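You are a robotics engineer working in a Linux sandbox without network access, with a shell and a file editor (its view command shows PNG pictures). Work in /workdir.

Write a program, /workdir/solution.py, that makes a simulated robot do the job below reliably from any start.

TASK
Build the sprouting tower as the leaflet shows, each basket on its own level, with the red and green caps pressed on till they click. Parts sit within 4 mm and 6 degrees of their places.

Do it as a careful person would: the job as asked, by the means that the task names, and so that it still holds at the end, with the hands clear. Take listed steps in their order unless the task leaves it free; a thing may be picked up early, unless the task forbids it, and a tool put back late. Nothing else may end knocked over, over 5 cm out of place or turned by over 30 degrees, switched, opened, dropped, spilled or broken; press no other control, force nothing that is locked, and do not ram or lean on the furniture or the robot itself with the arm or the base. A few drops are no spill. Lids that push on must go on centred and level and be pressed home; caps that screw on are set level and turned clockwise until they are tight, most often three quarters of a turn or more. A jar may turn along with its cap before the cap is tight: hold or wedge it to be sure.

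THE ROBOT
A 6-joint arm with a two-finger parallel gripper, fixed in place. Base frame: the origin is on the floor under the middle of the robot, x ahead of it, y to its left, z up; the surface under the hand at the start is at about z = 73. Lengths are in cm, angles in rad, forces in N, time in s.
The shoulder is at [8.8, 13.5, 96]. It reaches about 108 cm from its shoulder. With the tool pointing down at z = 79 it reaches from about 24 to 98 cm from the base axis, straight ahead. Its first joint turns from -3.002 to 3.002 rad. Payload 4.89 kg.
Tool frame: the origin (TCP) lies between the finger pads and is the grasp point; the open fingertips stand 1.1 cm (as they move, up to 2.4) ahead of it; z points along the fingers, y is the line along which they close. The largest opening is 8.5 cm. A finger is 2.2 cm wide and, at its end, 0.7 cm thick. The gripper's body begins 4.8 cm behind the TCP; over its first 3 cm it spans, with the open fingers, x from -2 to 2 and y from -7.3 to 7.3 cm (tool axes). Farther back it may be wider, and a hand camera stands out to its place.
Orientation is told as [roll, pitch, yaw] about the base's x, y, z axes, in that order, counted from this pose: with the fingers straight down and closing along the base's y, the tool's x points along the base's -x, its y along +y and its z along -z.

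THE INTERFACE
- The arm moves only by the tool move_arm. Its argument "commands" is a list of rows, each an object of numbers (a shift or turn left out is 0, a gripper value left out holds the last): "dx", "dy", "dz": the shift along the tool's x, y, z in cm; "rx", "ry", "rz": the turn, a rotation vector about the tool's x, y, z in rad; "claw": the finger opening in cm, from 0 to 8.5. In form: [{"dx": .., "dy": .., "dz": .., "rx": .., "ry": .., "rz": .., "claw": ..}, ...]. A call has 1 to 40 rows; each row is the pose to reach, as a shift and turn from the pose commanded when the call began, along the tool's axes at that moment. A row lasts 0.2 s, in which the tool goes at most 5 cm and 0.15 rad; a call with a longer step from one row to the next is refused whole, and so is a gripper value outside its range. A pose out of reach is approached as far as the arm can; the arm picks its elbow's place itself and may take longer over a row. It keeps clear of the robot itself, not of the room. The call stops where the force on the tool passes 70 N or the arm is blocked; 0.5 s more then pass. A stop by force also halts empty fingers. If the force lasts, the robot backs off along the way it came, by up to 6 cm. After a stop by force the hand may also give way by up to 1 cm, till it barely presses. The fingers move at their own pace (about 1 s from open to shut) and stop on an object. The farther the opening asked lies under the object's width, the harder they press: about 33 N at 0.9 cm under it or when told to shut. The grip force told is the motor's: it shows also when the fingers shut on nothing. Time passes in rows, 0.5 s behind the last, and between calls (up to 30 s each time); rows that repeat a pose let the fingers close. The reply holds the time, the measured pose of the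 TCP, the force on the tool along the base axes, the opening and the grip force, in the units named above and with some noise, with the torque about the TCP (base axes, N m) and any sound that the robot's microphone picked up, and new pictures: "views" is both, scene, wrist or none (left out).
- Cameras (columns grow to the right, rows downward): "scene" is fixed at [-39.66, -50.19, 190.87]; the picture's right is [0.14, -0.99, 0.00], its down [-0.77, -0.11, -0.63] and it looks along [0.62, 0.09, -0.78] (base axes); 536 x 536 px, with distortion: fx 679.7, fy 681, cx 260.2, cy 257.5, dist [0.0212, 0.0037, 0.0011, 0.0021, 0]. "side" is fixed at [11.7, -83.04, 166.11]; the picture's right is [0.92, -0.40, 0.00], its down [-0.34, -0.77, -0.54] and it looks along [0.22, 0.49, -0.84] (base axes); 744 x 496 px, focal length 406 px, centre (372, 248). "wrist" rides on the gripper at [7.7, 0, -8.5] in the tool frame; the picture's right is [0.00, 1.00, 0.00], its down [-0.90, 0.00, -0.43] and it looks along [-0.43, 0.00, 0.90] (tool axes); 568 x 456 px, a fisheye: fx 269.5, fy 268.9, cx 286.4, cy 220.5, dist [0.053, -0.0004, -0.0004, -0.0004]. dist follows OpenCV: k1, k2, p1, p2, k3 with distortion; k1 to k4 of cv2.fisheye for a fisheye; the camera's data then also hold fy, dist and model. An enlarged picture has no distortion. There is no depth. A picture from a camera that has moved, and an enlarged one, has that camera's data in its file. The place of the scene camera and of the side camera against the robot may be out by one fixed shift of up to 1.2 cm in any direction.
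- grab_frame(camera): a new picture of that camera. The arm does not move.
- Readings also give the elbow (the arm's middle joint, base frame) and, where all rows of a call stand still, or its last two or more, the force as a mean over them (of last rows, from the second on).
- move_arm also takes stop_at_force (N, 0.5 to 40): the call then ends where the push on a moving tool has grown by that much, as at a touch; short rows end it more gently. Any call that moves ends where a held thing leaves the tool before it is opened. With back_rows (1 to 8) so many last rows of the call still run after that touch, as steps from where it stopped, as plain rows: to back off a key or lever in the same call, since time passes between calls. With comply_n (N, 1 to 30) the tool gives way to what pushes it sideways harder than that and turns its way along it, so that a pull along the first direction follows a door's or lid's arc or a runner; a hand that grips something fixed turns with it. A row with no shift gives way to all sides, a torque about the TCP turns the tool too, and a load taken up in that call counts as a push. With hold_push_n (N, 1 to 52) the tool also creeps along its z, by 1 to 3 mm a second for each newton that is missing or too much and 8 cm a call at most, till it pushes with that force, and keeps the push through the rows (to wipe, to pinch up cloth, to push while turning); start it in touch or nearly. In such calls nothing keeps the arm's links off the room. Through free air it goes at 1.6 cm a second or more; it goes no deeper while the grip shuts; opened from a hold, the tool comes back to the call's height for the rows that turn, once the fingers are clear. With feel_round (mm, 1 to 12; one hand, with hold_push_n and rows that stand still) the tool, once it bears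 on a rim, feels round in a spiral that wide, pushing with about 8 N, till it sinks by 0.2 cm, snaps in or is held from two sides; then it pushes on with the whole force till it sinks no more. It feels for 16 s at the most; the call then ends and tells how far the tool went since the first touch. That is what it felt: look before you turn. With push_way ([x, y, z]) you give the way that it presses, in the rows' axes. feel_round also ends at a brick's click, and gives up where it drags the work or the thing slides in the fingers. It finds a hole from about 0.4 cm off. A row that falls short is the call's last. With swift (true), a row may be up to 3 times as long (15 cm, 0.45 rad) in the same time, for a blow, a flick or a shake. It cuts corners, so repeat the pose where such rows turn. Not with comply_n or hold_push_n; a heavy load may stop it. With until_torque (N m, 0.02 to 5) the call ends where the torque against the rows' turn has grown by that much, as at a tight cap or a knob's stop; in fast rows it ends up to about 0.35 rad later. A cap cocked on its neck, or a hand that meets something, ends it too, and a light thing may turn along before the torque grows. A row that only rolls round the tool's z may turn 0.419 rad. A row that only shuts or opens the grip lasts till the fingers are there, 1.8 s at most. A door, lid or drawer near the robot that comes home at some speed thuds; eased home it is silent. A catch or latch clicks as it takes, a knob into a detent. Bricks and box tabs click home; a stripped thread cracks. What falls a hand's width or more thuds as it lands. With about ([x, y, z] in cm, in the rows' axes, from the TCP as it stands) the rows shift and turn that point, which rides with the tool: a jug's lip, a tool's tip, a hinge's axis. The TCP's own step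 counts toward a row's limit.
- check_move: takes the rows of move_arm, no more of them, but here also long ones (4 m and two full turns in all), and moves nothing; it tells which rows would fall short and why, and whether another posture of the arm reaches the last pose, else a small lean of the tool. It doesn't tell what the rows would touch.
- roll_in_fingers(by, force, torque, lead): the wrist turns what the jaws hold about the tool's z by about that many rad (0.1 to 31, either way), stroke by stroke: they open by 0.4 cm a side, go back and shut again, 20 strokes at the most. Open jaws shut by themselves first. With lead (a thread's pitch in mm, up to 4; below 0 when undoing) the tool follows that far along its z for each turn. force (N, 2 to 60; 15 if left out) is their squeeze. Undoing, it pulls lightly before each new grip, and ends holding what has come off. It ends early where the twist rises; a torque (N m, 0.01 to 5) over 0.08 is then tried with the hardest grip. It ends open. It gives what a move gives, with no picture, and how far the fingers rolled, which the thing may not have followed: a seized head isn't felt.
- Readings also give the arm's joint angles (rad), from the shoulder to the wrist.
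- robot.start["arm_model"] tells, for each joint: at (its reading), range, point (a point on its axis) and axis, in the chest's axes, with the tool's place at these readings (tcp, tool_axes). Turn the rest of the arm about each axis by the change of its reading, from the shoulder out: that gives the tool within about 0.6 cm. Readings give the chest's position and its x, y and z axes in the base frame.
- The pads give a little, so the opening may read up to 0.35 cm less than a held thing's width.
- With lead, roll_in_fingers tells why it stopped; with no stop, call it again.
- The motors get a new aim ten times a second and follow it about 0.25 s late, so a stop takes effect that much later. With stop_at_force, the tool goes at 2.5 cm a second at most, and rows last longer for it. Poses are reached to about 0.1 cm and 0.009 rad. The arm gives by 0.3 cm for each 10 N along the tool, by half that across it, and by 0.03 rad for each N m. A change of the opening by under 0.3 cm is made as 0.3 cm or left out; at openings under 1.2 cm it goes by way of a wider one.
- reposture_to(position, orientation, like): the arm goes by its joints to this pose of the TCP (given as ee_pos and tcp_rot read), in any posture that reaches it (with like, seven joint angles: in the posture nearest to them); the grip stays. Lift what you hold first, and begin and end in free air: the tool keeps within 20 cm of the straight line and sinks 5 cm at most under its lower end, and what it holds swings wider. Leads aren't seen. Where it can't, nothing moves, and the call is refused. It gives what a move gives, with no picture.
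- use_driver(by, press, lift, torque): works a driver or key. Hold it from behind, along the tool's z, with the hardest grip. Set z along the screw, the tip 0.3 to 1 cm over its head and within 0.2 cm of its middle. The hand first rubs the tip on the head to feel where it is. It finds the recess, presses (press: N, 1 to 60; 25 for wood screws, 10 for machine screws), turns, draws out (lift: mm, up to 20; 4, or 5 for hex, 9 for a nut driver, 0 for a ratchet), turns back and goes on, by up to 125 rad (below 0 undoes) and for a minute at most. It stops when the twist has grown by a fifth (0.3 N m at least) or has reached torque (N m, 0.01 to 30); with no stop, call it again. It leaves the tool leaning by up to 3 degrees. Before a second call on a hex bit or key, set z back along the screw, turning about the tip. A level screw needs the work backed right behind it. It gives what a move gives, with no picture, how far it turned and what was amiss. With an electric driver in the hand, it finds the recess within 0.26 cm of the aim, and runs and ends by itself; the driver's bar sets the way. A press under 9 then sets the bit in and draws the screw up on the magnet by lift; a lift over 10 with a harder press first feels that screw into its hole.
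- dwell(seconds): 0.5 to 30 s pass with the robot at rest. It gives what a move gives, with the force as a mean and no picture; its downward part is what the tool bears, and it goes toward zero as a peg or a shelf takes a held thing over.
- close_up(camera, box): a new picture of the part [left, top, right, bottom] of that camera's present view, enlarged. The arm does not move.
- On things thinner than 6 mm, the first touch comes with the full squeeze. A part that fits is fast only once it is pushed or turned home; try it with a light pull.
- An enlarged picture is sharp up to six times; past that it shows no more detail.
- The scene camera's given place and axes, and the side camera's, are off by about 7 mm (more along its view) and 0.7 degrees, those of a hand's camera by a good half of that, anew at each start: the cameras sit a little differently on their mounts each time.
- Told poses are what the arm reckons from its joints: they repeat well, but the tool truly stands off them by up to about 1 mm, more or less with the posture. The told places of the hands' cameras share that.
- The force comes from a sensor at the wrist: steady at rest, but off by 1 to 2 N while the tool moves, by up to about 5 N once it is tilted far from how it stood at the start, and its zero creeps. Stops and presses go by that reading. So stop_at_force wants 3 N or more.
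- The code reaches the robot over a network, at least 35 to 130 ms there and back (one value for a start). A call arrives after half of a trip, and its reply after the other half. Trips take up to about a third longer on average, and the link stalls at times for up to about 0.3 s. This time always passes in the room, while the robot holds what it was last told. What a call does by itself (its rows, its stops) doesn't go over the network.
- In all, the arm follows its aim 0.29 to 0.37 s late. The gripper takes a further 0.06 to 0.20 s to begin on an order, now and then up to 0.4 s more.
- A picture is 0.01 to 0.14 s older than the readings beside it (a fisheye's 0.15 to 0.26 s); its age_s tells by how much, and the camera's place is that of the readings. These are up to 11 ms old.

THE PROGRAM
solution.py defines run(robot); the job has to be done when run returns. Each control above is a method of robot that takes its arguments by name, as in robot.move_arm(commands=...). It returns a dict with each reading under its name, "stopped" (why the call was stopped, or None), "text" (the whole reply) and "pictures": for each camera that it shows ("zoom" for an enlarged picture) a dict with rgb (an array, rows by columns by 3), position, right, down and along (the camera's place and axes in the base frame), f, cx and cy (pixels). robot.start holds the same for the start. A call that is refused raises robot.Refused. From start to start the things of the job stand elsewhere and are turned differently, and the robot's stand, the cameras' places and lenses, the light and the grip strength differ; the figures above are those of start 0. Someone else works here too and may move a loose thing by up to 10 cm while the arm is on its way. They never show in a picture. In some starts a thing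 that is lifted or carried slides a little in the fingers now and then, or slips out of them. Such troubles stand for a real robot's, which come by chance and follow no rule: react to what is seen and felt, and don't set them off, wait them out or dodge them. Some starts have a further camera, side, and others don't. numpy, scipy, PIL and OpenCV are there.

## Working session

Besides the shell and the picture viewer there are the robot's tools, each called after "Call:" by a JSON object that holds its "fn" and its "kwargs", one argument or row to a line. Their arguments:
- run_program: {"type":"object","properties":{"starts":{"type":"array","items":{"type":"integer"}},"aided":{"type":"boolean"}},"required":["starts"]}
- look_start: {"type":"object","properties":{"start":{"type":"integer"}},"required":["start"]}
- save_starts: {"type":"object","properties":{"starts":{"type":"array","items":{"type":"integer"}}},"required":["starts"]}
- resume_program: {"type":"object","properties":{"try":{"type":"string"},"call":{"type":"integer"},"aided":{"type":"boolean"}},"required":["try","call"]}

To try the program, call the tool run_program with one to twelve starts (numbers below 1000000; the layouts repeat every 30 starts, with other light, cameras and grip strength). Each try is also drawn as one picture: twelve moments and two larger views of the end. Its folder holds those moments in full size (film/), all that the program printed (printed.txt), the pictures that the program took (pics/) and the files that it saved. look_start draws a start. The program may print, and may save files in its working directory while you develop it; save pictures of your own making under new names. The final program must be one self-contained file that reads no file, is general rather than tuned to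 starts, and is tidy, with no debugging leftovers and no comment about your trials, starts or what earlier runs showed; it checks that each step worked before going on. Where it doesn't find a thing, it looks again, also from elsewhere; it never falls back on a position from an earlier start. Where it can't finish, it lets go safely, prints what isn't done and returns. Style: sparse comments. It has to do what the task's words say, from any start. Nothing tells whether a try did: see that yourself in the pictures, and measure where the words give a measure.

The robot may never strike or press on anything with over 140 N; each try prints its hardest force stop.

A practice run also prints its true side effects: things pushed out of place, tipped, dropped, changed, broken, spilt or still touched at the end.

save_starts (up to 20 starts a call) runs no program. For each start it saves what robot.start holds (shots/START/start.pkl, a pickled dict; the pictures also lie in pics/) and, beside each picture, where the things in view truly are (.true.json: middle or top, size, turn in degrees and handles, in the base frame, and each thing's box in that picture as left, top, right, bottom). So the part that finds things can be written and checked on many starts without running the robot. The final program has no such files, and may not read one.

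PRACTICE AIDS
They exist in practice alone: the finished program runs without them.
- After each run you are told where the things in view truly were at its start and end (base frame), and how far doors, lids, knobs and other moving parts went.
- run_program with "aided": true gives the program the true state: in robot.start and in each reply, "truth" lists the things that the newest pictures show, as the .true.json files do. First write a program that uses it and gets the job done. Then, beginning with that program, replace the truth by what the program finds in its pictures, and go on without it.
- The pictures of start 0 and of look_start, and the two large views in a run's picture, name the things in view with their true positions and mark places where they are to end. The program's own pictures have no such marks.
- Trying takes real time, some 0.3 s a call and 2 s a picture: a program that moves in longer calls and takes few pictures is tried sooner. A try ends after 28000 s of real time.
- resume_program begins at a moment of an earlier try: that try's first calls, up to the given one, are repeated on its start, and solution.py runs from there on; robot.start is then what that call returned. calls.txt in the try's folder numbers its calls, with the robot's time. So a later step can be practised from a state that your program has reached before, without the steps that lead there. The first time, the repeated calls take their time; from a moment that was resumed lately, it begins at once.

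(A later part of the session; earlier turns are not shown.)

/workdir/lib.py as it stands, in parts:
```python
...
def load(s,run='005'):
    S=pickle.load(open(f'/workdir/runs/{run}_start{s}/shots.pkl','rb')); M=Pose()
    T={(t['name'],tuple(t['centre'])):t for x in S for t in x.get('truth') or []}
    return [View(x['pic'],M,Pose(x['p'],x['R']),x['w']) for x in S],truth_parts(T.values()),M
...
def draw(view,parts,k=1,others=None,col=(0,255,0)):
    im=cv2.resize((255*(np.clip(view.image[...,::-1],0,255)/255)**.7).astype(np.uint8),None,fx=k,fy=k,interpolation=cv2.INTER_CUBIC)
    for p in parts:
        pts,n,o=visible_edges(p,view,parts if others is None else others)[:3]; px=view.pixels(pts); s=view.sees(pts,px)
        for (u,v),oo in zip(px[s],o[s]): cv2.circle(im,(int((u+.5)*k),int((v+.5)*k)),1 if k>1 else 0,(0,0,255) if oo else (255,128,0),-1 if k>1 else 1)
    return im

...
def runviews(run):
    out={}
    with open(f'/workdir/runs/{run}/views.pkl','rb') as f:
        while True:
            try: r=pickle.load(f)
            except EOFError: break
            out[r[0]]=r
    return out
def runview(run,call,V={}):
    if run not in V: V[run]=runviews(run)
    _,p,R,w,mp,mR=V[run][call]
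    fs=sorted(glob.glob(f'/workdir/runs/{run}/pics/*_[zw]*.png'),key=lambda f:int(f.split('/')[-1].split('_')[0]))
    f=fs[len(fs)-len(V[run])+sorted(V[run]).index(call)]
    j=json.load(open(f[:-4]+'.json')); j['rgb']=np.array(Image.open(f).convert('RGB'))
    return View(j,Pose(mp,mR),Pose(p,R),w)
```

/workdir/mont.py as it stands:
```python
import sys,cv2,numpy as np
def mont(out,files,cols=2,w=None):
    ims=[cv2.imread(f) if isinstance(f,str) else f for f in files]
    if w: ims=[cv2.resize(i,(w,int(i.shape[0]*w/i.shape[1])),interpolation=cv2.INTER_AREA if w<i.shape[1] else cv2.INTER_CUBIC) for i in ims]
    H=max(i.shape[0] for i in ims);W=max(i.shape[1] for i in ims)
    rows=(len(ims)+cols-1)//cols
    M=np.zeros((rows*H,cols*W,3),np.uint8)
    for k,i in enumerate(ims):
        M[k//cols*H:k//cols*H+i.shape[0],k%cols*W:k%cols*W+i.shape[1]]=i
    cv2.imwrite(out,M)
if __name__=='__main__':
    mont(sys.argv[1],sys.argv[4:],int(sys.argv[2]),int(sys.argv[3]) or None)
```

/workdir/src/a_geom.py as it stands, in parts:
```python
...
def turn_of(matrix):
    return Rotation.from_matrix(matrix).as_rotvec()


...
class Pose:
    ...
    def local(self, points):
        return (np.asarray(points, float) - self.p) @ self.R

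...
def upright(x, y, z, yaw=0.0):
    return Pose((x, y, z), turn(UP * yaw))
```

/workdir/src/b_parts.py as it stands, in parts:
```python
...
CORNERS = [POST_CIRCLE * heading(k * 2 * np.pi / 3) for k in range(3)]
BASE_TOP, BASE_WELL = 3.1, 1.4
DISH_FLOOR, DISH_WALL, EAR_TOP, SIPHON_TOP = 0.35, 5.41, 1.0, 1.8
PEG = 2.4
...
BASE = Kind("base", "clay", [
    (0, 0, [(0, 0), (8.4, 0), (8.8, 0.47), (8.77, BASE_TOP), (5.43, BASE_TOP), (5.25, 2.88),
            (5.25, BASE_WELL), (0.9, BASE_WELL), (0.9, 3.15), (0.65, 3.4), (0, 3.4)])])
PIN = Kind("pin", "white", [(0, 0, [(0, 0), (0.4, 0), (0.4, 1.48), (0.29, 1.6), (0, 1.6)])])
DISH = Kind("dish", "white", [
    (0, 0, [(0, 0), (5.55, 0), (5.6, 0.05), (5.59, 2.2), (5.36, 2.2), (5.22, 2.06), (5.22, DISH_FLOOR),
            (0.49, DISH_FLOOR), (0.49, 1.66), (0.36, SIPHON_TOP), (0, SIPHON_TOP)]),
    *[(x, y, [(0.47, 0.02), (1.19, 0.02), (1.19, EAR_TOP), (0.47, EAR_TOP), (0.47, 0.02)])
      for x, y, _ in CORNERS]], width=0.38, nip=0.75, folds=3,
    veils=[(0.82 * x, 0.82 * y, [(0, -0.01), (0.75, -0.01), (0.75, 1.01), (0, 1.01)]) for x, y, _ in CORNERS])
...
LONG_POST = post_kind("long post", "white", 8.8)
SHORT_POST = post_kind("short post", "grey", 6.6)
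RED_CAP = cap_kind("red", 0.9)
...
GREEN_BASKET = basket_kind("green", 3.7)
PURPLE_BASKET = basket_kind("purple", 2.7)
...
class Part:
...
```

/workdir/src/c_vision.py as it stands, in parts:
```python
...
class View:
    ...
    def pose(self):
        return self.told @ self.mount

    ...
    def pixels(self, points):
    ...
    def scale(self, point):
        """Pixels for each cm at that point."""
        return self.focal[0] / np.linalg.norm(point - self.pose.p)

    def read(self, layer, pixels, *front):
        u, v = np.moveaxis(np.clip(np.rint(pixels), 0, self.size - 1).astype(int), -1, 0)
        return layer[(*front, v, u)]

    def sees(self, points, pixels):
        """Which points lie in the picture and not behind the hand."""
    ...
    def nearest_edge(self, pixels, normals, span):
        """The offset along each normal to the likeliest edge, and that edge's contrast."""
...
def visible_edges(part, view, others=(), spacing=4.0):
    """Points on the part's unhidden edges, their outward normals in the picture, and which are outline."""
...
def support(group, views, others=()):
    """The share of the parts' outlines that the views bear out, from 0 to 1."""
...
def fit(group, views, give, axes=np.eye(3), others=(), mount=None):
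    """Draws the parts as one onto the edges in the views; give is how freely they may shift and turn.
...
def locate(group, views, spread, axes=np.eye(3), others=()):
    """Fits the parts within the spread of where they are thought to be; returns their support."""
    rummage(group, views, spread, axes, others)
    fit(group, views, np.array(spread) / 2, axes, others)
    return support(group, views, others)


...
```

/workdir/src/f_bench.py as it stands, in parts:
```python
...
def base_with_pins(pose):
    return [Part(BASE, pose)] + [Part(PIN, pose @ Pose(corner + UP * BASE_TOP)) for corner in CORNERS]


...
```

```bash
cd /workdir; grep -v "^$" runs/007_start0/printed.txt | cut -c1-260 | head -48; ls runs/007_start0/*.pkl runs/007_start0/o*.jpg | xargs -n1 basename | tr '\n' ' '
```

```text
[115]  fit study red cap 1 0.95 [ 44.94 -49.57  73.7 ] d [ 0.04 -0.02 -0.16] [-0.  -0.  -0.9] view 115
[115]  fit study red cap 1 0.71 [ 43.58 -47.6   74.01] d [ 0.07 -0.01  0.15] [ 0.   0.  -0.5] view 115
[118] move 2.7 t 219.6 [ 47.88 -53.06  82.61] F [0.1, -0.5, 0.0] w 2.67 0.1 
[121]  fit study red cap 1 0.97 [ 44.93 -49.56  73.85] d [-0.01  0.02  0.16] [0.  0.  0.1] view 121
[121]  fit study red cap 1 0.82 [ 43.59 -47.61  73.98] d [ 0.   -0.01  0.28] [0.  0.  0.4] view 121
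[124] move 3.4000000000000004 t 225.4 [ 43.67 -47.56  78.75] F [-0.4, -1.3, 0.9] w 3.4 0.0 
[126] move {'stop_at_force': 5} t 229.6 [ 43.58 -47.59  75.84] F [0.0, -1.8, 0.6] w 3.4 0.0 
[127] move 0.9 t 231.1 [ 43.57 -47.61  75.85] F [-0.5, -1.8, 0.7] w 1.81 23.6 
[128] picked red cap posture [-1.17 46.09 75.86 -0.54  0.1   0.17] stretch 38
[131] move {'stop_at_force': 4} t 242.3 [ 29.79 -68.92  75.98] F [-2.2, 0.2, -0.3] w 1.81 23.3 stopped in row 12: the force on the tool changed by as much as was asked; the commanded pose now lies on the row's line, as far along as the tool got
[132] move 2.81 t 243.8 [ 29.79 -68.92  75.98] F [-2.5, 0.5, -0.8] w 2.8 0.1 
[135] move 3.4000000000000004 t 247.6 [ 29.78 -68.92  79.97] F [-2.2, 0.3, -1.4] w 3.4 0.1 
[138]  fit study red cap 1 0.96 [ 31.4  -68.05  73.37] d [-0.13 -0.14 -0.13] [-0. -0. -0.] view 138
[141] move {'stop_at_force': 5} t 256.6 [ 31.43 -68.03  76.85] F [-0.1, -0.3, 0.9] w 3.4 0.0 
[142] move 0.9 t 258.4 [ 31.43 -68.03  76.86] F [0.1, -0.2, 0.6] w 1.76 28.2 
[143] picked red cap posture [-1.4  71.33 76.84  0.    0.   -0.43] stretch 62
[146]  fit place red cap 1 0.77 [ 46.46 -32.87  88.07] d [-0.08 -0.01  0.11] [ 0.3 -0.9 -0. ] view 146
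[146]  fit place dish 1 0.96 [ 46.46 -30.95  84.9 ] d [-0.01  0.01  0.  ] [-0. -0. -0.] view 146
[148] move {'stop_at_force': 5} t 270.8 [ 46.48 -30.96  88.84] F [0.4, -0.6, 1.0] w 1.76 27.8 stopped in row 16: the force on the tool changed by as much as was asked; the commanded pose now lies on the row's line, as far along as the tool got
gap 0.14
[149] move {'stop_at_force': 40} t 274.6 [ 46.52 -31.02  88.26] F [-1.6, 0.9, 21.8] w 1.72 27.6 heard: snap
[151] move 2.76 t 277.8 [ 46.51 -31.02  88.27] F [0.4, -0.6, 0.7] w 2.76 0.1 
[153]  fit place red cap 1 0.91 [ 46.46 -31.1   85.19] d [ 0.   -0.14 -0.06] [-3.2  0.8 -0. ] view 153
check 0.9102225221492147 [ 0.   -0.14 -0.06] 0.057915218254878165
[153] === state saved; tower 6 red cap real 286 sim 280.2
[155] move 4.6 t 282.1 [ 46.43 -30.9   91.53] F [0.4, -0.8, 0.0] w 4.63 0.0 
[158]  fit study purple basket 1 0.96 [ 29.22 -45.29  73.34] d [ 0.01 -0.07 -0.24] [-0. -0.  0.] view 158
[161] move {'stop_at_force': 5} t 290.2 [ 29.2  -45.17  79.86] F [0.5, -0.5, 0.3] w 4.63 0.1 
[162] move 2.1 t 292.6 [ 29.23 -45.18  79.89] F [0.4, -0.1, 1.3] w 2.95 28.8 
[163] picked purple basket posture [-1.36 49.03 79.87  0.    0.   -0.21] stretch 40
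[166]  fit place purple basket 1 0.95 [ 47.22 -34.    89.05] d [-0.17 -0.02  0.13] [ 0.2 -0.6 -0. ] view 166
[166]  fit place dish 1 0.94 [ 46.51 -30.88  84.9 ] d [0.03 0.08 0.  ] [-0. -0. -0.] view 166
[168] move {'stop_at_force': 5} t 305.9 [ 46.53 -30.8   91.81] F [0.6, 0.3, 0.3] w 2.95 28.8 stopped in row 23: the force on the tool changed by as much as was asked; the commanded pose now lies on the row's line, as far along as the tool got
gap 0.05
[169] move 3.95 t 307.2 [ 46.53 -30.8   91.81] F [0.4, 0.2, 0.3] w 4.0 0.1 
[171]  fit place purple basket 1 0.97 [ 46.51 -30.92  85.28] d [ 0.   -0.04  0.03] [-0.2 -0.1 -0. ] view 171
check 0.970415514491735 [ 0.   -0.04  0.03] 0.004412012211114056
[171] === state saved; tower 7 purple basket real 324 sim 309.4
[173] move 3.4000000000000004 t 311.6 [ 46.48 -30.81  94.58] F [0.6, -0.4, 0.2] w 3.4 0.0 
[176]  fit study short post 1 0.84 [84.92 -7.35 73.37] d [ 0.11 -0.04 -0.14] [-0.  0.  0.] view 176
[179] move {'stop_at_force': 5} t 322.7 [84.83 -7.28 79.32] F [0.4, -0.3, 0.6] w 3.4 0.1 
[180] move 0.9 t 324.4 [84.84 -7.28 79.32] F [0.2, -0.4, 0.6] w 1.81 23.9 
[181] picked short post posture [-0.26 78.07 79.34  0.    0.   -0.52] stretch 68
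[184]  fit place short post 1 0.94 [ 45.8  -25.79  88.74] d [-0.09  0.03  0.11] [-0.5  0.4 -0. ] view 184
[184]  fit place long post 1 0.89 [ 44.84 -24.04  76.1 ] d [-0.01  0.01 -0.  ] [-0.  0.  0.] view 184
[186] move {'stop_at_force': 5} t 338.0 [ 44.79 -23.9   91.78] F [0.6, 0.0, 0.5] w 1.81 22.6 stopped in row 16: the force on the tool changed by as much as was asked; the commanded pose now lies on the row's line, as far along as the tool got
gap -0.07
[187] move 2.81 t 339.5 [ 44.79 -23.9   91.78] F [0.7, 0.1, -0.3] w 2.88 0.0 
o0115.jpg o0121.jpg o0138.jpg o0146.jpg o0153.jpg o0158.jpg o0166.jpg o0171.jpg o0176.jpg o0184.jpg o0189.jpg o0194.jpg o0202.jpg state0153.pkl state0171.pkl state0189.pkl views.pkl 
```

```bash
cd /workdir && python mont.py /tmp/m.png 3 480 runs/007_start0/o0138.jpg runs/007_start0/o0146.jpg runs/007_start0/o0153.jpg runs/007_start0/o0166.jpg runs/007_start0/o0184.jpg runs/007_start0/o0189.jpg
```

```text
(no output)
```

View /tmp/m.png

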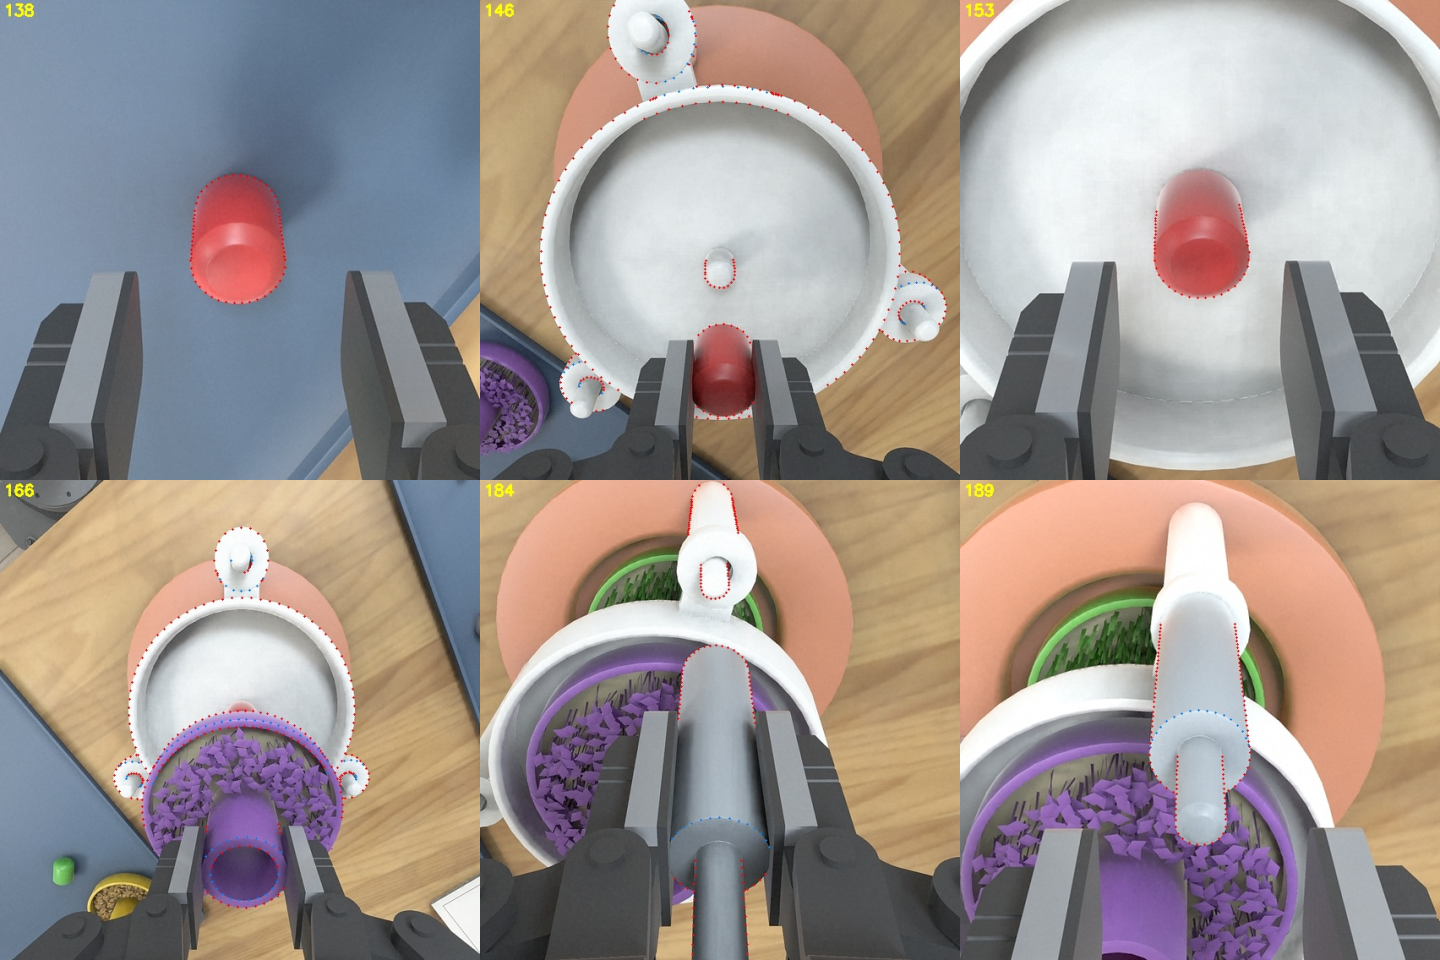

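```bash
cd /workdir && python - <<'EOF'
import json,glob,collections
S=collections.defaultdict(collections.Counter)
for f in glob.glob('shots/*/pics/*.true.json')+glob.glob('shots/*/*.true.json'):
    d=json.load(open(f)); L=d if isinstance(d,list) else d.get('things',d)
    for t in L:
        S[t['name']][(tuple(t.get('size',[])),t.get('centre',t.get('top',[0,0,0]))[2])]+=1
for k,v in S.items(): print(k,v.most_common(4))
print(L[0])
EOF
grep -h "fit study\|fit place\|^gap" runs/006_start0/printed.txt | cut -c1-130 | head -30
```

```text
sprouting tower base [(((17.6, 17.6, 4.7), 75.3), 60)]
wheatgrass basket [(((8.8, 8.8, 5.6), 76.3), 60)]
long post [(((1.8, 1.7, 11.2), 79.1), 180)]
sprouting dish [(((14.7, 13.8, 2.2), 74.6), 120)]
red cabbage basket [(((8.8, 8.8, 5.6), 76.3), 60)]
short post [(((1.8, 1.7, 9.0), 78.0), 180)]
wheat grain basket [(((8.8, 8.8, 5.6), 76.3), 60)]
clear dome [(((10.2, 10.2, 8.4), 77.7), 60)]
siphon cap [(((1.8, 1.7, 2.4), 74.4), 114), (((1.8, 1.7, 2.4), 73.9), 6)]
post cap [(((2.0, 1.9, 2.4), 74.5), 57), (((2.0, 1.9, 2.4), 74.0), 3)]
{'name': 'sprouting tower base', 'centre': [44.3, -20.9, 75.3], 'size': [17.6, 17.6, 4.7], 'yaw': 164.0, 'tilt': 0, 'foot_top_z': [73.0, 77.7], 'box': [282, 215, 373, 288]}
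[26]  fit study green basket 1 0.94 [ 28.38 -71.65  73.44] d [ 0.08 -0.01 -0.15] [-0. -0.  0.] view 26
[34]  fit place green basket 1 0.83 [ 47.86 -33.58  77.75] d [-0.04 -0.04  0.14] [ 0.2 -0.1  0. ] view 34
[34]  fit place base 1 0.62 [ 46.47 -30.92  73.  ] d [-0.01  0.04 -0.  ] [ 0.  0. -0.] view 34
gap -0.12
[39]  fit place green basket 1 0.90 [ 46.47 -30.97  74.29] d [ 0.   -0.05 -0.11] [-0.1 -0.  -0. ] view 39
[44]  fit study long post 1 0.94 [54.24 -9.87 73.35] d [ 0.09  0.   -0.12] [-0.  0.  0.] view 44
[52]  fit place long post 1 0.90 [ 46.56 -24.52  79.06] d [-0.05  0.    0.14] [-0.1 -0.5 -0. ] view 52
[52]  fit place pin 1 0.77 [ 44.85 -24.03  76.1 ] d [ 0.    0.01 -0.  ] [-0. -0.  0.] view 52
gap -0.04
[57]  fit place long post 1 0.94 [ 44.83 -24.05  76.04] d [-0.02 -0.02 -0.06] [-0.1  0.1  0. ] view 57
[62]  fit study long post 1 0.95 [58.02 -5.88 73.35] d [ 0.07 -0.02 -0.1 ] [-0.  0.  0.] view 62
[70]  fit place long post 1 0.92 [ 42.74 -36.73  79.05] d [-0.01  0.    0.07] [-0.1  0.2 -0. ] view 70
[70]  fit place pin 1 0.78 [ 41.32 -35.81  76.1 ] d [ 0.01  0.01 -0.  ] [-0. -0.  0.] view 70
gap 0.05
[75]  fit place long post 1 0.84 [ 41.29 -35.83  76.14] d [-0.03 -0.02  0.04] [-0.2 -0.1 -0. ] view 75
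[80]  fit study long post 1 0.96 [ 58.21 -13.7   73.35] d [ 0.07 -0.04 -0.1 ] [-0.  0.  0.] view 80
[88]  fit place long post 1 0.91 [ 53.23 -34.89  79.01] d [-0.07 -0.01  0.16] [-0.1  0.3  0. ] view 88
[88]  fit place pin 1 0.77 [ 53.27 -32.99  76.1 ] d [-0.01  0.01 -0.  ] [-0.  0.  0.] view 88
gap -0.04
[93]  fit place long post 1 0.88 [ 53.23 -32.95  76.04] d [-0.03  0.04 -0.06] [0.3 0.  0. ] view 93
[98]  fit study dish 1 0.90 [69.81  0.1  73.49] d [0.   0.01 0.01] [ 0. -0.  0.] view 98
[106]  fit place dish 1 0.92 [ 46.9  -33.88  88.7 ] d [-0.06  0.05  0.07] [ 0.  -0.2 -0.4] view 106
[106]  fit place long post 3 0.78 [ 44.83 -24.03  76.1 ] d [-0.02  0.02  0.  ] [-0.  0.  0.] view 106
gap 0.03
[111]  fit place dish 1 0.94 [ 46.45 -30.91  84.99] d [-0.01  0.03  0.09] [ 0.  -0.  -0.2] view 111
[114]  fit study red cap 1 0.70 [ 44.94 -49.56  73.73] d [ 0.05 -0.01 -0.13] [ 0.   0.  -0.9] view 114
[114]  fit study red cap 1 0.46 [ 43.59 -47.61  73.94] d [ 0.09 -0.01  0.08] [ 0.   0.  -0.6] view 114
[120]  fit study red cap 1 0.52 [ 44.95 -49.55  73.79] d [0.01 0.01 0.06] [-0.  -0.   0.3] view 120
[120]  fit study red cap 1 0.44 [ 43.6 -47.6  74. ] d [ 0.01 -0.02  0.27] [0.  0.  0.4] view 120
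```

```bash
cd /workdir && cat > t2.py <<'EOF'
from lib import *
V=runviews('006_start0'); print(sorted(V))
d=pickle.load(open('runs/006_start0/state0111.pkl','rb'))
M=Pose(*d['mount']); print(M.p,turn_of(M.R))
def rv(run,c):
    v=runview(run,c); v.mount=M; return v
cal=[rv('006_start0',c) for c in (2,4,6,8,10,12)]
bp=Pose(*d['tower'][0][1:])
def resid(group,views,others=()):
    out=[]
    for part in group:
      for v in views:
        pts,n,o=visible_edges(part,v,[*group,*others],3.); px=v.pixels(pts); k=v.sees(pts,px); pts,n,px=pts[k],n[k],px[k]
        off,c=v.nearest_edge(px,n,5); L=part.pose.local(pts); out.append(np.column_stack([np.hypot(L[:,0],L[:,1]),L[:,2],off/v.scale(part.middle),c,o[k],np.full(len(c),v.scale(part.middle))]))
    return np.vstack(out)
def table(R):
    key=np.round(R[:,:2],2)
    u,inv,cnt=np.unique(key,axis=0,return_inverse=True,return_counts=True)
    for i in np.nonzero(cnt>25)[0]:
        r=R[inv.ravel()==i]; print('  ',u[i],cnt[i],'off %.3f sd %.3f contrast %.0f outline %.2f'%(np.median(r[:,2]),np.std(r[:,2]),np.median(r[:,3]),r[:,4].mean()))
g=base_with_pins(bp)
table(resid(g[:1],cal[3:]))
im=draw(cal[4],g,2); cv2.imwrite('/tmp/a.png',im); print(im.shape)
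EOF
python t2.py
```

```text
[0, 2, 4, 6, 8, 10, 13, 15, 17, 19, 21, 25, 26, 34, 39, 43, 44, 52, 57, 61, 62, 70, 75, 79, 80, 88, 93, 97, 98, 106, 111, 113, 114, 119, 120]
[-0.2   0.11  0.02] [-0.   -0.    0.01]Traceback (most recent call last):
  File "/workdir/t2.py", line 7, in <module>
    cal=[rv('006_start0',c) for c in (2,4,6,8,10,12)]
         ~~^^^^^^^^^^^^^^^^
  File "/workdir/t2.py", line 6, in rv
    v=runview(run,c); v.mount=M; return v
  File "/workdir/lib.py", line 42, in runview
    _,p,R,w,mp,mR=V[run][call]
                  ~~~~~~^^^^^^
KeyError: 12
```

View /tmp/a.png

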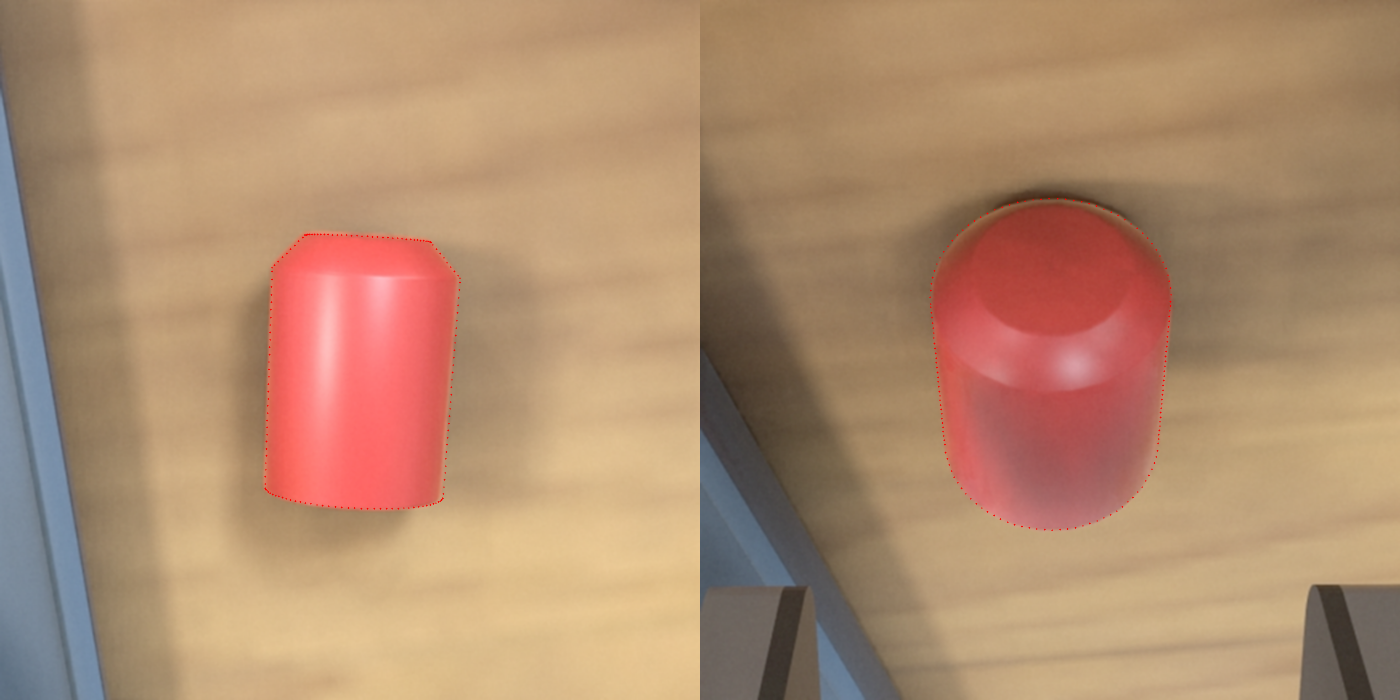

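```bash
cd /workdir && cat > t2.py <<'EOF'
from lib import *
d=pickle.load(open('runs/006_start0/state0111.pkl','rb'))
d2=pickle.load(open(sorted(glob.glob('runs/006_start0/state*.pkl'))[0],'rb'))
M=Pose(*d['mount'])
def rv(run,c):
    v=runview(run,c); v.mount=M; return v
cal=[rv('006_start0',c) for c in (2,4,6,8,10,13)]
bp=Pose(*d['tower'][0][1:])
def resid(group,views,others=()):
    out=[]
    for part in group:
      for v in views:
        pts,n,o=visible_edges(part,v,[*group,*others],3.); px=v.pixels(pts); k=v.sees(pts,px); pts,n,px=pts[k],n[k],px[k]
        off,c=v.nearest_edge(px,n,5); L=part.pose.local(pts); out.append(np.column_stack([np.hypot(L[:,0],L[:,1]),L[:,2],off/v.scale(part.middle),c,o[k],np.full(len(c),v.scale(part.middle))]))
    return np.vstack(out)
def table(R):
    key=np.round(R[:,:2],2)
    u,inv,cnt=np.unique(key,axis=0,return_inverse=True,return_counts=True)
    for i in np.nonzero(cnt>25)[0]:
        r=R[inv.ravel()==i]; print('  ',u[i],cnt[i],'off %.3f sd %.3f contrast %.0f outline %.2f'%(np.median(r[:,2]),np.std(r[:,2]),np.median(r[:,3]),r[:,4].mean()))
g=base_with_pins(bp)
for _ in range(2): fit(g,cal,[0.3,0.3,0,0,0,0.05],mount=M)
print('mount',M.p,turn_of(M.R)*100,g[0].pose.p,support(g,cal))
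table(resid(g[:1],cal[3:]))
bp=g[0].pose
def test(k,p,run,c,yaw=0,others=()):
    q=Part(k,upright(*p,yaw)); v=rv(run,c); s=locate([q],[v],[.3,.3,.3,0,0,.05*bool(k.folds)],others=others); fit([q],[v],[.3,.3,.3,0,0,.03*bool(k.folds)],others=others); print(k.name,c,'%.2f'%s,q.pose.p,'dz %.2f'%(q.pose.p[2]-p[2])); return q,v
test(GREEN_BASKET,(28.38,-71.65,73.5),'006_start0',26)
test(LONG_POST,(54.24,-9.87,73.5),'006_start0',44)
test(LONG_POST,(58.02,-5.88,73.5),'006_start0',62)
test(LONG_POST,(44.83,-24.05,76.2),'006_start0',57)
test(LONG_POST,(53.23,-32.95,76.2),'006_start0',93)
test(RED_CAP,(31.4,-68.05,73.5),'007_start0',138)
test(PURPLE_BASKET,(29.22,-45.29,73.5),'007_start0',158)
test(PURPLE_BASKET,(46.5,-30.9,85.4),'007_start0',171)
test(SHORT_POST,(84.92,-7.35,73.5),'007_start0',176)
dy=[Pose(p,R).yaw for n,p,R in d2['loose'] if n=='dish' and p[1]>-10][0]
q,v=test(DISH,(69.81,0.1,73.5),'006_start0',98,dy); table(resid([q],[v]))
q,v=test(DISH,(46.45,-30.91,85),'006_start0',111,bp.yaw); 
q,v=test(DISH,(46.45,-30.91,85),'007_start0',146,bp.yaw); table(resid([q],[v]))
q,v=test(DISH,(46.45,-30.91,85),'007_start0',166,bp.yaw); 
EOF
python t2.py; cp src/b_parts.py /tmp/b_parts.bak; python - <<'EOF'
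s=open('/workdir/src/b_parts.py').read()
s=s.replace("BASE_TOP, BASE_WELL = 3.1, 1.4","BASE_TOP, BASE_WELL = 3.2, 1.4")
s=s.replace("(8.8, 0.47), (8.77, BASE_TOP), (5.43, BASE_TOP), (5.25, 2.88)","(8.8, 0.55), (8.77, BASE_TOP), (5.43, BASE_TOP), (5.25, 2.98)")
s=s.replace("(0.9, 3.15), (0.65, 3.4), (0, 3.4)","(0.9, 3.25), (0.65, 3.5), (0, 3.5)")
s=s.replace("(0.4, 1.48), (0.29, 1.6), (0, 1.6)","(0.4, 1.38), (0.29, 1.5), (0, 1.5)")
open('/workdir/src/b_parts.py','w').write(s)
EOF
echo; python t2.py
```

```text
mount [-0.2   0.11  0.02] [-0.06 -0.39  0.8 ] [ 46.48 -30.96  73.  ] 0.9547399433207457
   [0.9  3.15] 63 off -0.026 sd 0.026 contrast 19 outline 1.00
   [5.25 2.88] 27 off -0.008 sd 0.010 contrast 22 outline 1.00
   [8.77 3.1 ] 270 off -0.023 sd 0.014 contrast 32 outline 0.96
green basket 26 0.97 [ 28.38 -71.65  73.44] dz -0.06
long post 44 0.97 [54.24 -9.87 73.36] dz -0.14
long post 62 0.97 [58.02 -5.88 73.35] dz -0.15
long post 57 0.89 [ 44.88 -24.06  75.98] dz -0.22
long post 93 0.87 [ 53.23 -33.    76.04] dz -0.16
red cap 138 0.96 [ 31.4  -68.05  73.36] dz -0.14
purple basket 158 0.96 [ 29.22 -45.29  73.34] dz -0.16
purple basket 171 0.97 [ 46.5  -30.91  85.25] dz -0.15
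short post 176 0.84 [84.92 -7.35 73.37] dz -0.13
dish 98 0.91 [69.81  0.1  73.49] dz -0.01
   [5.22 2.06] 27 off 0.006 sd 0.011 contrast 36 outline 1.00
   [5.59 2.2 ] 69 off -0.001 sd 0.023 contrast 113 outline 0.61
dish 111 0.94 [ 46.45 -30.91  84.98] dz -0.02
dish 146 0.94 [ 46.46 -30.94  84.96] dz -0.04
   [5.59 2.2 ] 76 off 0.002 sd 0.011 contrast 92 outline 0.89
dish 166 0.69 [ 46.5  -30.88  84.96] dz -0.04

mount [-0.2   0.14 -0.07] [-0.1  -0.37  0.79] [ 46.48 -30.96  73.  ] 0.9547881280715729
   [0.9  3.25] 62 off -0.032 sd 0.031 contrast 18 outline 1.00
   [5.25 2.98] 27 off -0.010 sd 0.010 contrast 22 outline 1.00
   [8.77 3.2 ] 270 off -0.025 sd 0.014 contrast 32 outline 0.96
green basket 26 0.97 [ 28.38 -71.64  73.53] dz 0.03
long post 44 0.97 [54.24 -9.87 73.44] dz -0.06
long post 62 0.97 [58.02 -5.88 73.43] dz -0.07
long post 57 0.89 [ 44.88 -24.06  76.06] dz -0.14
long post 93 0.87 [ 53.23 -33.    76.12] dz -0.08
red cap 138 0.96 [ 31.4  -68.05  73.46] dz -0.04
purple basket 158 0.96 [ 29.22 -45.29  73.44] dz -0.06
purple basket 171 0.97 [ 46.5  -30.91  85.35] dz -0.05
short post 176 0.84 [84.92 -7.35 73.45] dz -0.05
dish 98 0.91 [69.81  0.11 73.58] dz 0.08
   [5.22 2.06] 27 off 0.006 sd 0.012 contrast 37 outline 1.00
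   [5.59 2.2 ] 69 off -0.001 sd 0.023 contrast 113 outline 0.61
dish 111 0.94 [ 46.45 -30.91  85.08] dz 0.08
dish 146 0.93 [ 46.46 -30.94  85.06] dz 0.06
   [5.59 2.2 ] 75 off 0.002 sd 0.017 contrast 93 outline 0.89
dish 166 0.69 [ 46.5  -30.87  85.06] dz 0.06
```

```bash
cd /workdir && python - <<'EOF'
s=open('/workdir/src/b_parts.py').read()
s=s.replace("(8.8, 0.55), (8.77, BASE_TOP)","(8.78, 0.55), (8.74, BASE_TOP)")
s=s.replace("(0.9, BASE_WELL), (0.9, 3.25)","(0.88, BASE_WELL), (0.88, 3.23)")
s=s.replace("(5.6, 0.05), (5.59, 2.2), (5.36, 2.2), (5.22, 2.06), (5.22, DISH_FLOOR)","(5.61, 0.05), (5.61, 2.24), (5.38, 2.24), (5.24, 2.1), (5.24, DISH_FLOOR)")
s=s.replace("0.35, 5.41, 1.0, 1.8","0.4, 5.42, 1.0, 1.85")
s=s.replace("(0.49, 1.66)","(0.49, 1.71)")
s=s.replace("(1.19, 0.02), (1.19, EAR_TOP)","(1.2, 0.02), (1.2, EAR_TOP)")
open('/workdir/src/b_parts.py','w').write(s)
EOF
python t2.py
```

```text
mount [-0.19  0.14 -0.02] [-0.06 -0.4   0.8 ] [ 46.47 -30.95  73.  ] 0.960776491968627
   [0.88 3.23] 61 off -0.008 sd 0.025 contrast 18 outline 1.00
   [5.25 2.98] 27 off -0.004 sd 0.010 contrast 22 outline 1.00
   [8.74 3.2 ] 270 off -0.017 sd 0.015 contrast 32 outline 0.96
green basket 26 0.97 [ 28.39 -71.65  73.48] dz -0.02
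long post 44 0.97 [54.24 -9.87 73.4 ] dz -0.10
long post 62 0.97 [58.03 -5.88 73.39] dz -0.11
long post 57 0.89 [ 44.89 -24.06  76.02] dz -0.18
long post 93 0.87 [ 53.23 -33.    76.08] dz -0.12
red cap 138 0.96 [ 31.4  -68.06  73.41] dz -0.09
purple basket 158 0.96 [ 29.23 -45.3   73.38] dz -0.12
purple basket 171 0.97 [ 46.51 -30.92  85.29] dz -0.11
short post 176 0.84 [84.92 -7.36 73.41] dz -0.09
dish 98 0.91 [69.81  0.08 73.5 ] dz 0.00
   [5.24 2.1 ] 27 off 0.009 sd 0.016 contrast 36 outline 1.00
   [5.61 2.24] 69 off -0.018 sd 0.028 contrast 113 outline 0.61
dish 111 0.94 [ 46.46 -30.94  84.96] dz -0.04
dish 146 0.92 [ 46.46 -30.96  84.97] dz -0.03
   [5.61 2.24] 76 off -0.021 sd 0.022 contrast 92 outline 0.89
dish 166 0.69 [ 46.51 -30.89  84.99] dz -0.01
```

```bash
cd /workdir && python - <<'EOF'
s=open('/workdir/src/b_parts.py').read()
s=s.replace("(8.78, 0.55), (8.74, BASE_TOP)","(8.8, 0.55), (8.8, BASE_TOP)")
s=s.replace("(5.61, 0.05), (5.61, 2.24), (5.38, 2.24), (5.24, 2.1), (5.24, DISH_FLOOR)","(5.61, 0.05), (5.61, 2.28), (5.38, 2.28), (5.24, 2.14), (5.24, DISH_FLOOR)")
open('/workdir/src/b_parts.py','w').write(s)
EOF
python t2.py
```

```text
mount [-0.21  0.14 -0.13] [-0.2  -0.35  0.78] [ 46.49 -30.96  73.  ] 0.9506034009971704
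   [0.88 3.23] 61 off -0.007 sd 0.028 contrast 19 outline 1.00
   [5.25 2.98] 27 off -0.024 sd 0.010 contrast 22 outline 1.00
   [8.8 3.2] 270 off -0.033 sd 0.016 contrast 32 outline 0.97
green basket 26 0.97 [ 28.37 -71.63  73.59] dz 0.09
long post 44 0.97 [54.24 -9.87 73.46] dz -0.04
long post 62 0.97 [58.02 -5.89 73.45] dz -0.05
long post 57 0.88 [ 44.88 -24.06  76.09] dz -0.11
long post 93 0.87 [ 53.23 -33.    76.14] dz -0.06
red cap 138 0.96 [ 31.4  -68.03  73.51] dz 0.01
purple basket 158 0.96 [ 29.22 -45.27  73.49] dz -0.01
purple basket 171 0.97 [ 46.5  -30.89  85.4 ] dz -0.00
short post 176 0.84 [84.92 -7.35 73.48] dz -0.02
dish 98 0.91 [69.8   0.12 73.62] dz 0.12
   [5.24 2.14] 27 off -0.000 sd 0.021 contrast 38 outline 1.00
   [5.61 2.28] 69 off -0.020 sd 0.041 contrast 112 outline 0.61
dish 111 0.94 [ 46.44 -30.92  85.03] dz 0.03
dish 146 0.92 [ 46.46 -30.93  85.1 ] dz 0.10
   [5.61 2.28] 75 off -0.044 sd 0.032 contrast 94 outline 0.89
dish 166 0.69 [ 46.5  -30.87  85.1 ] dz 0.10
```

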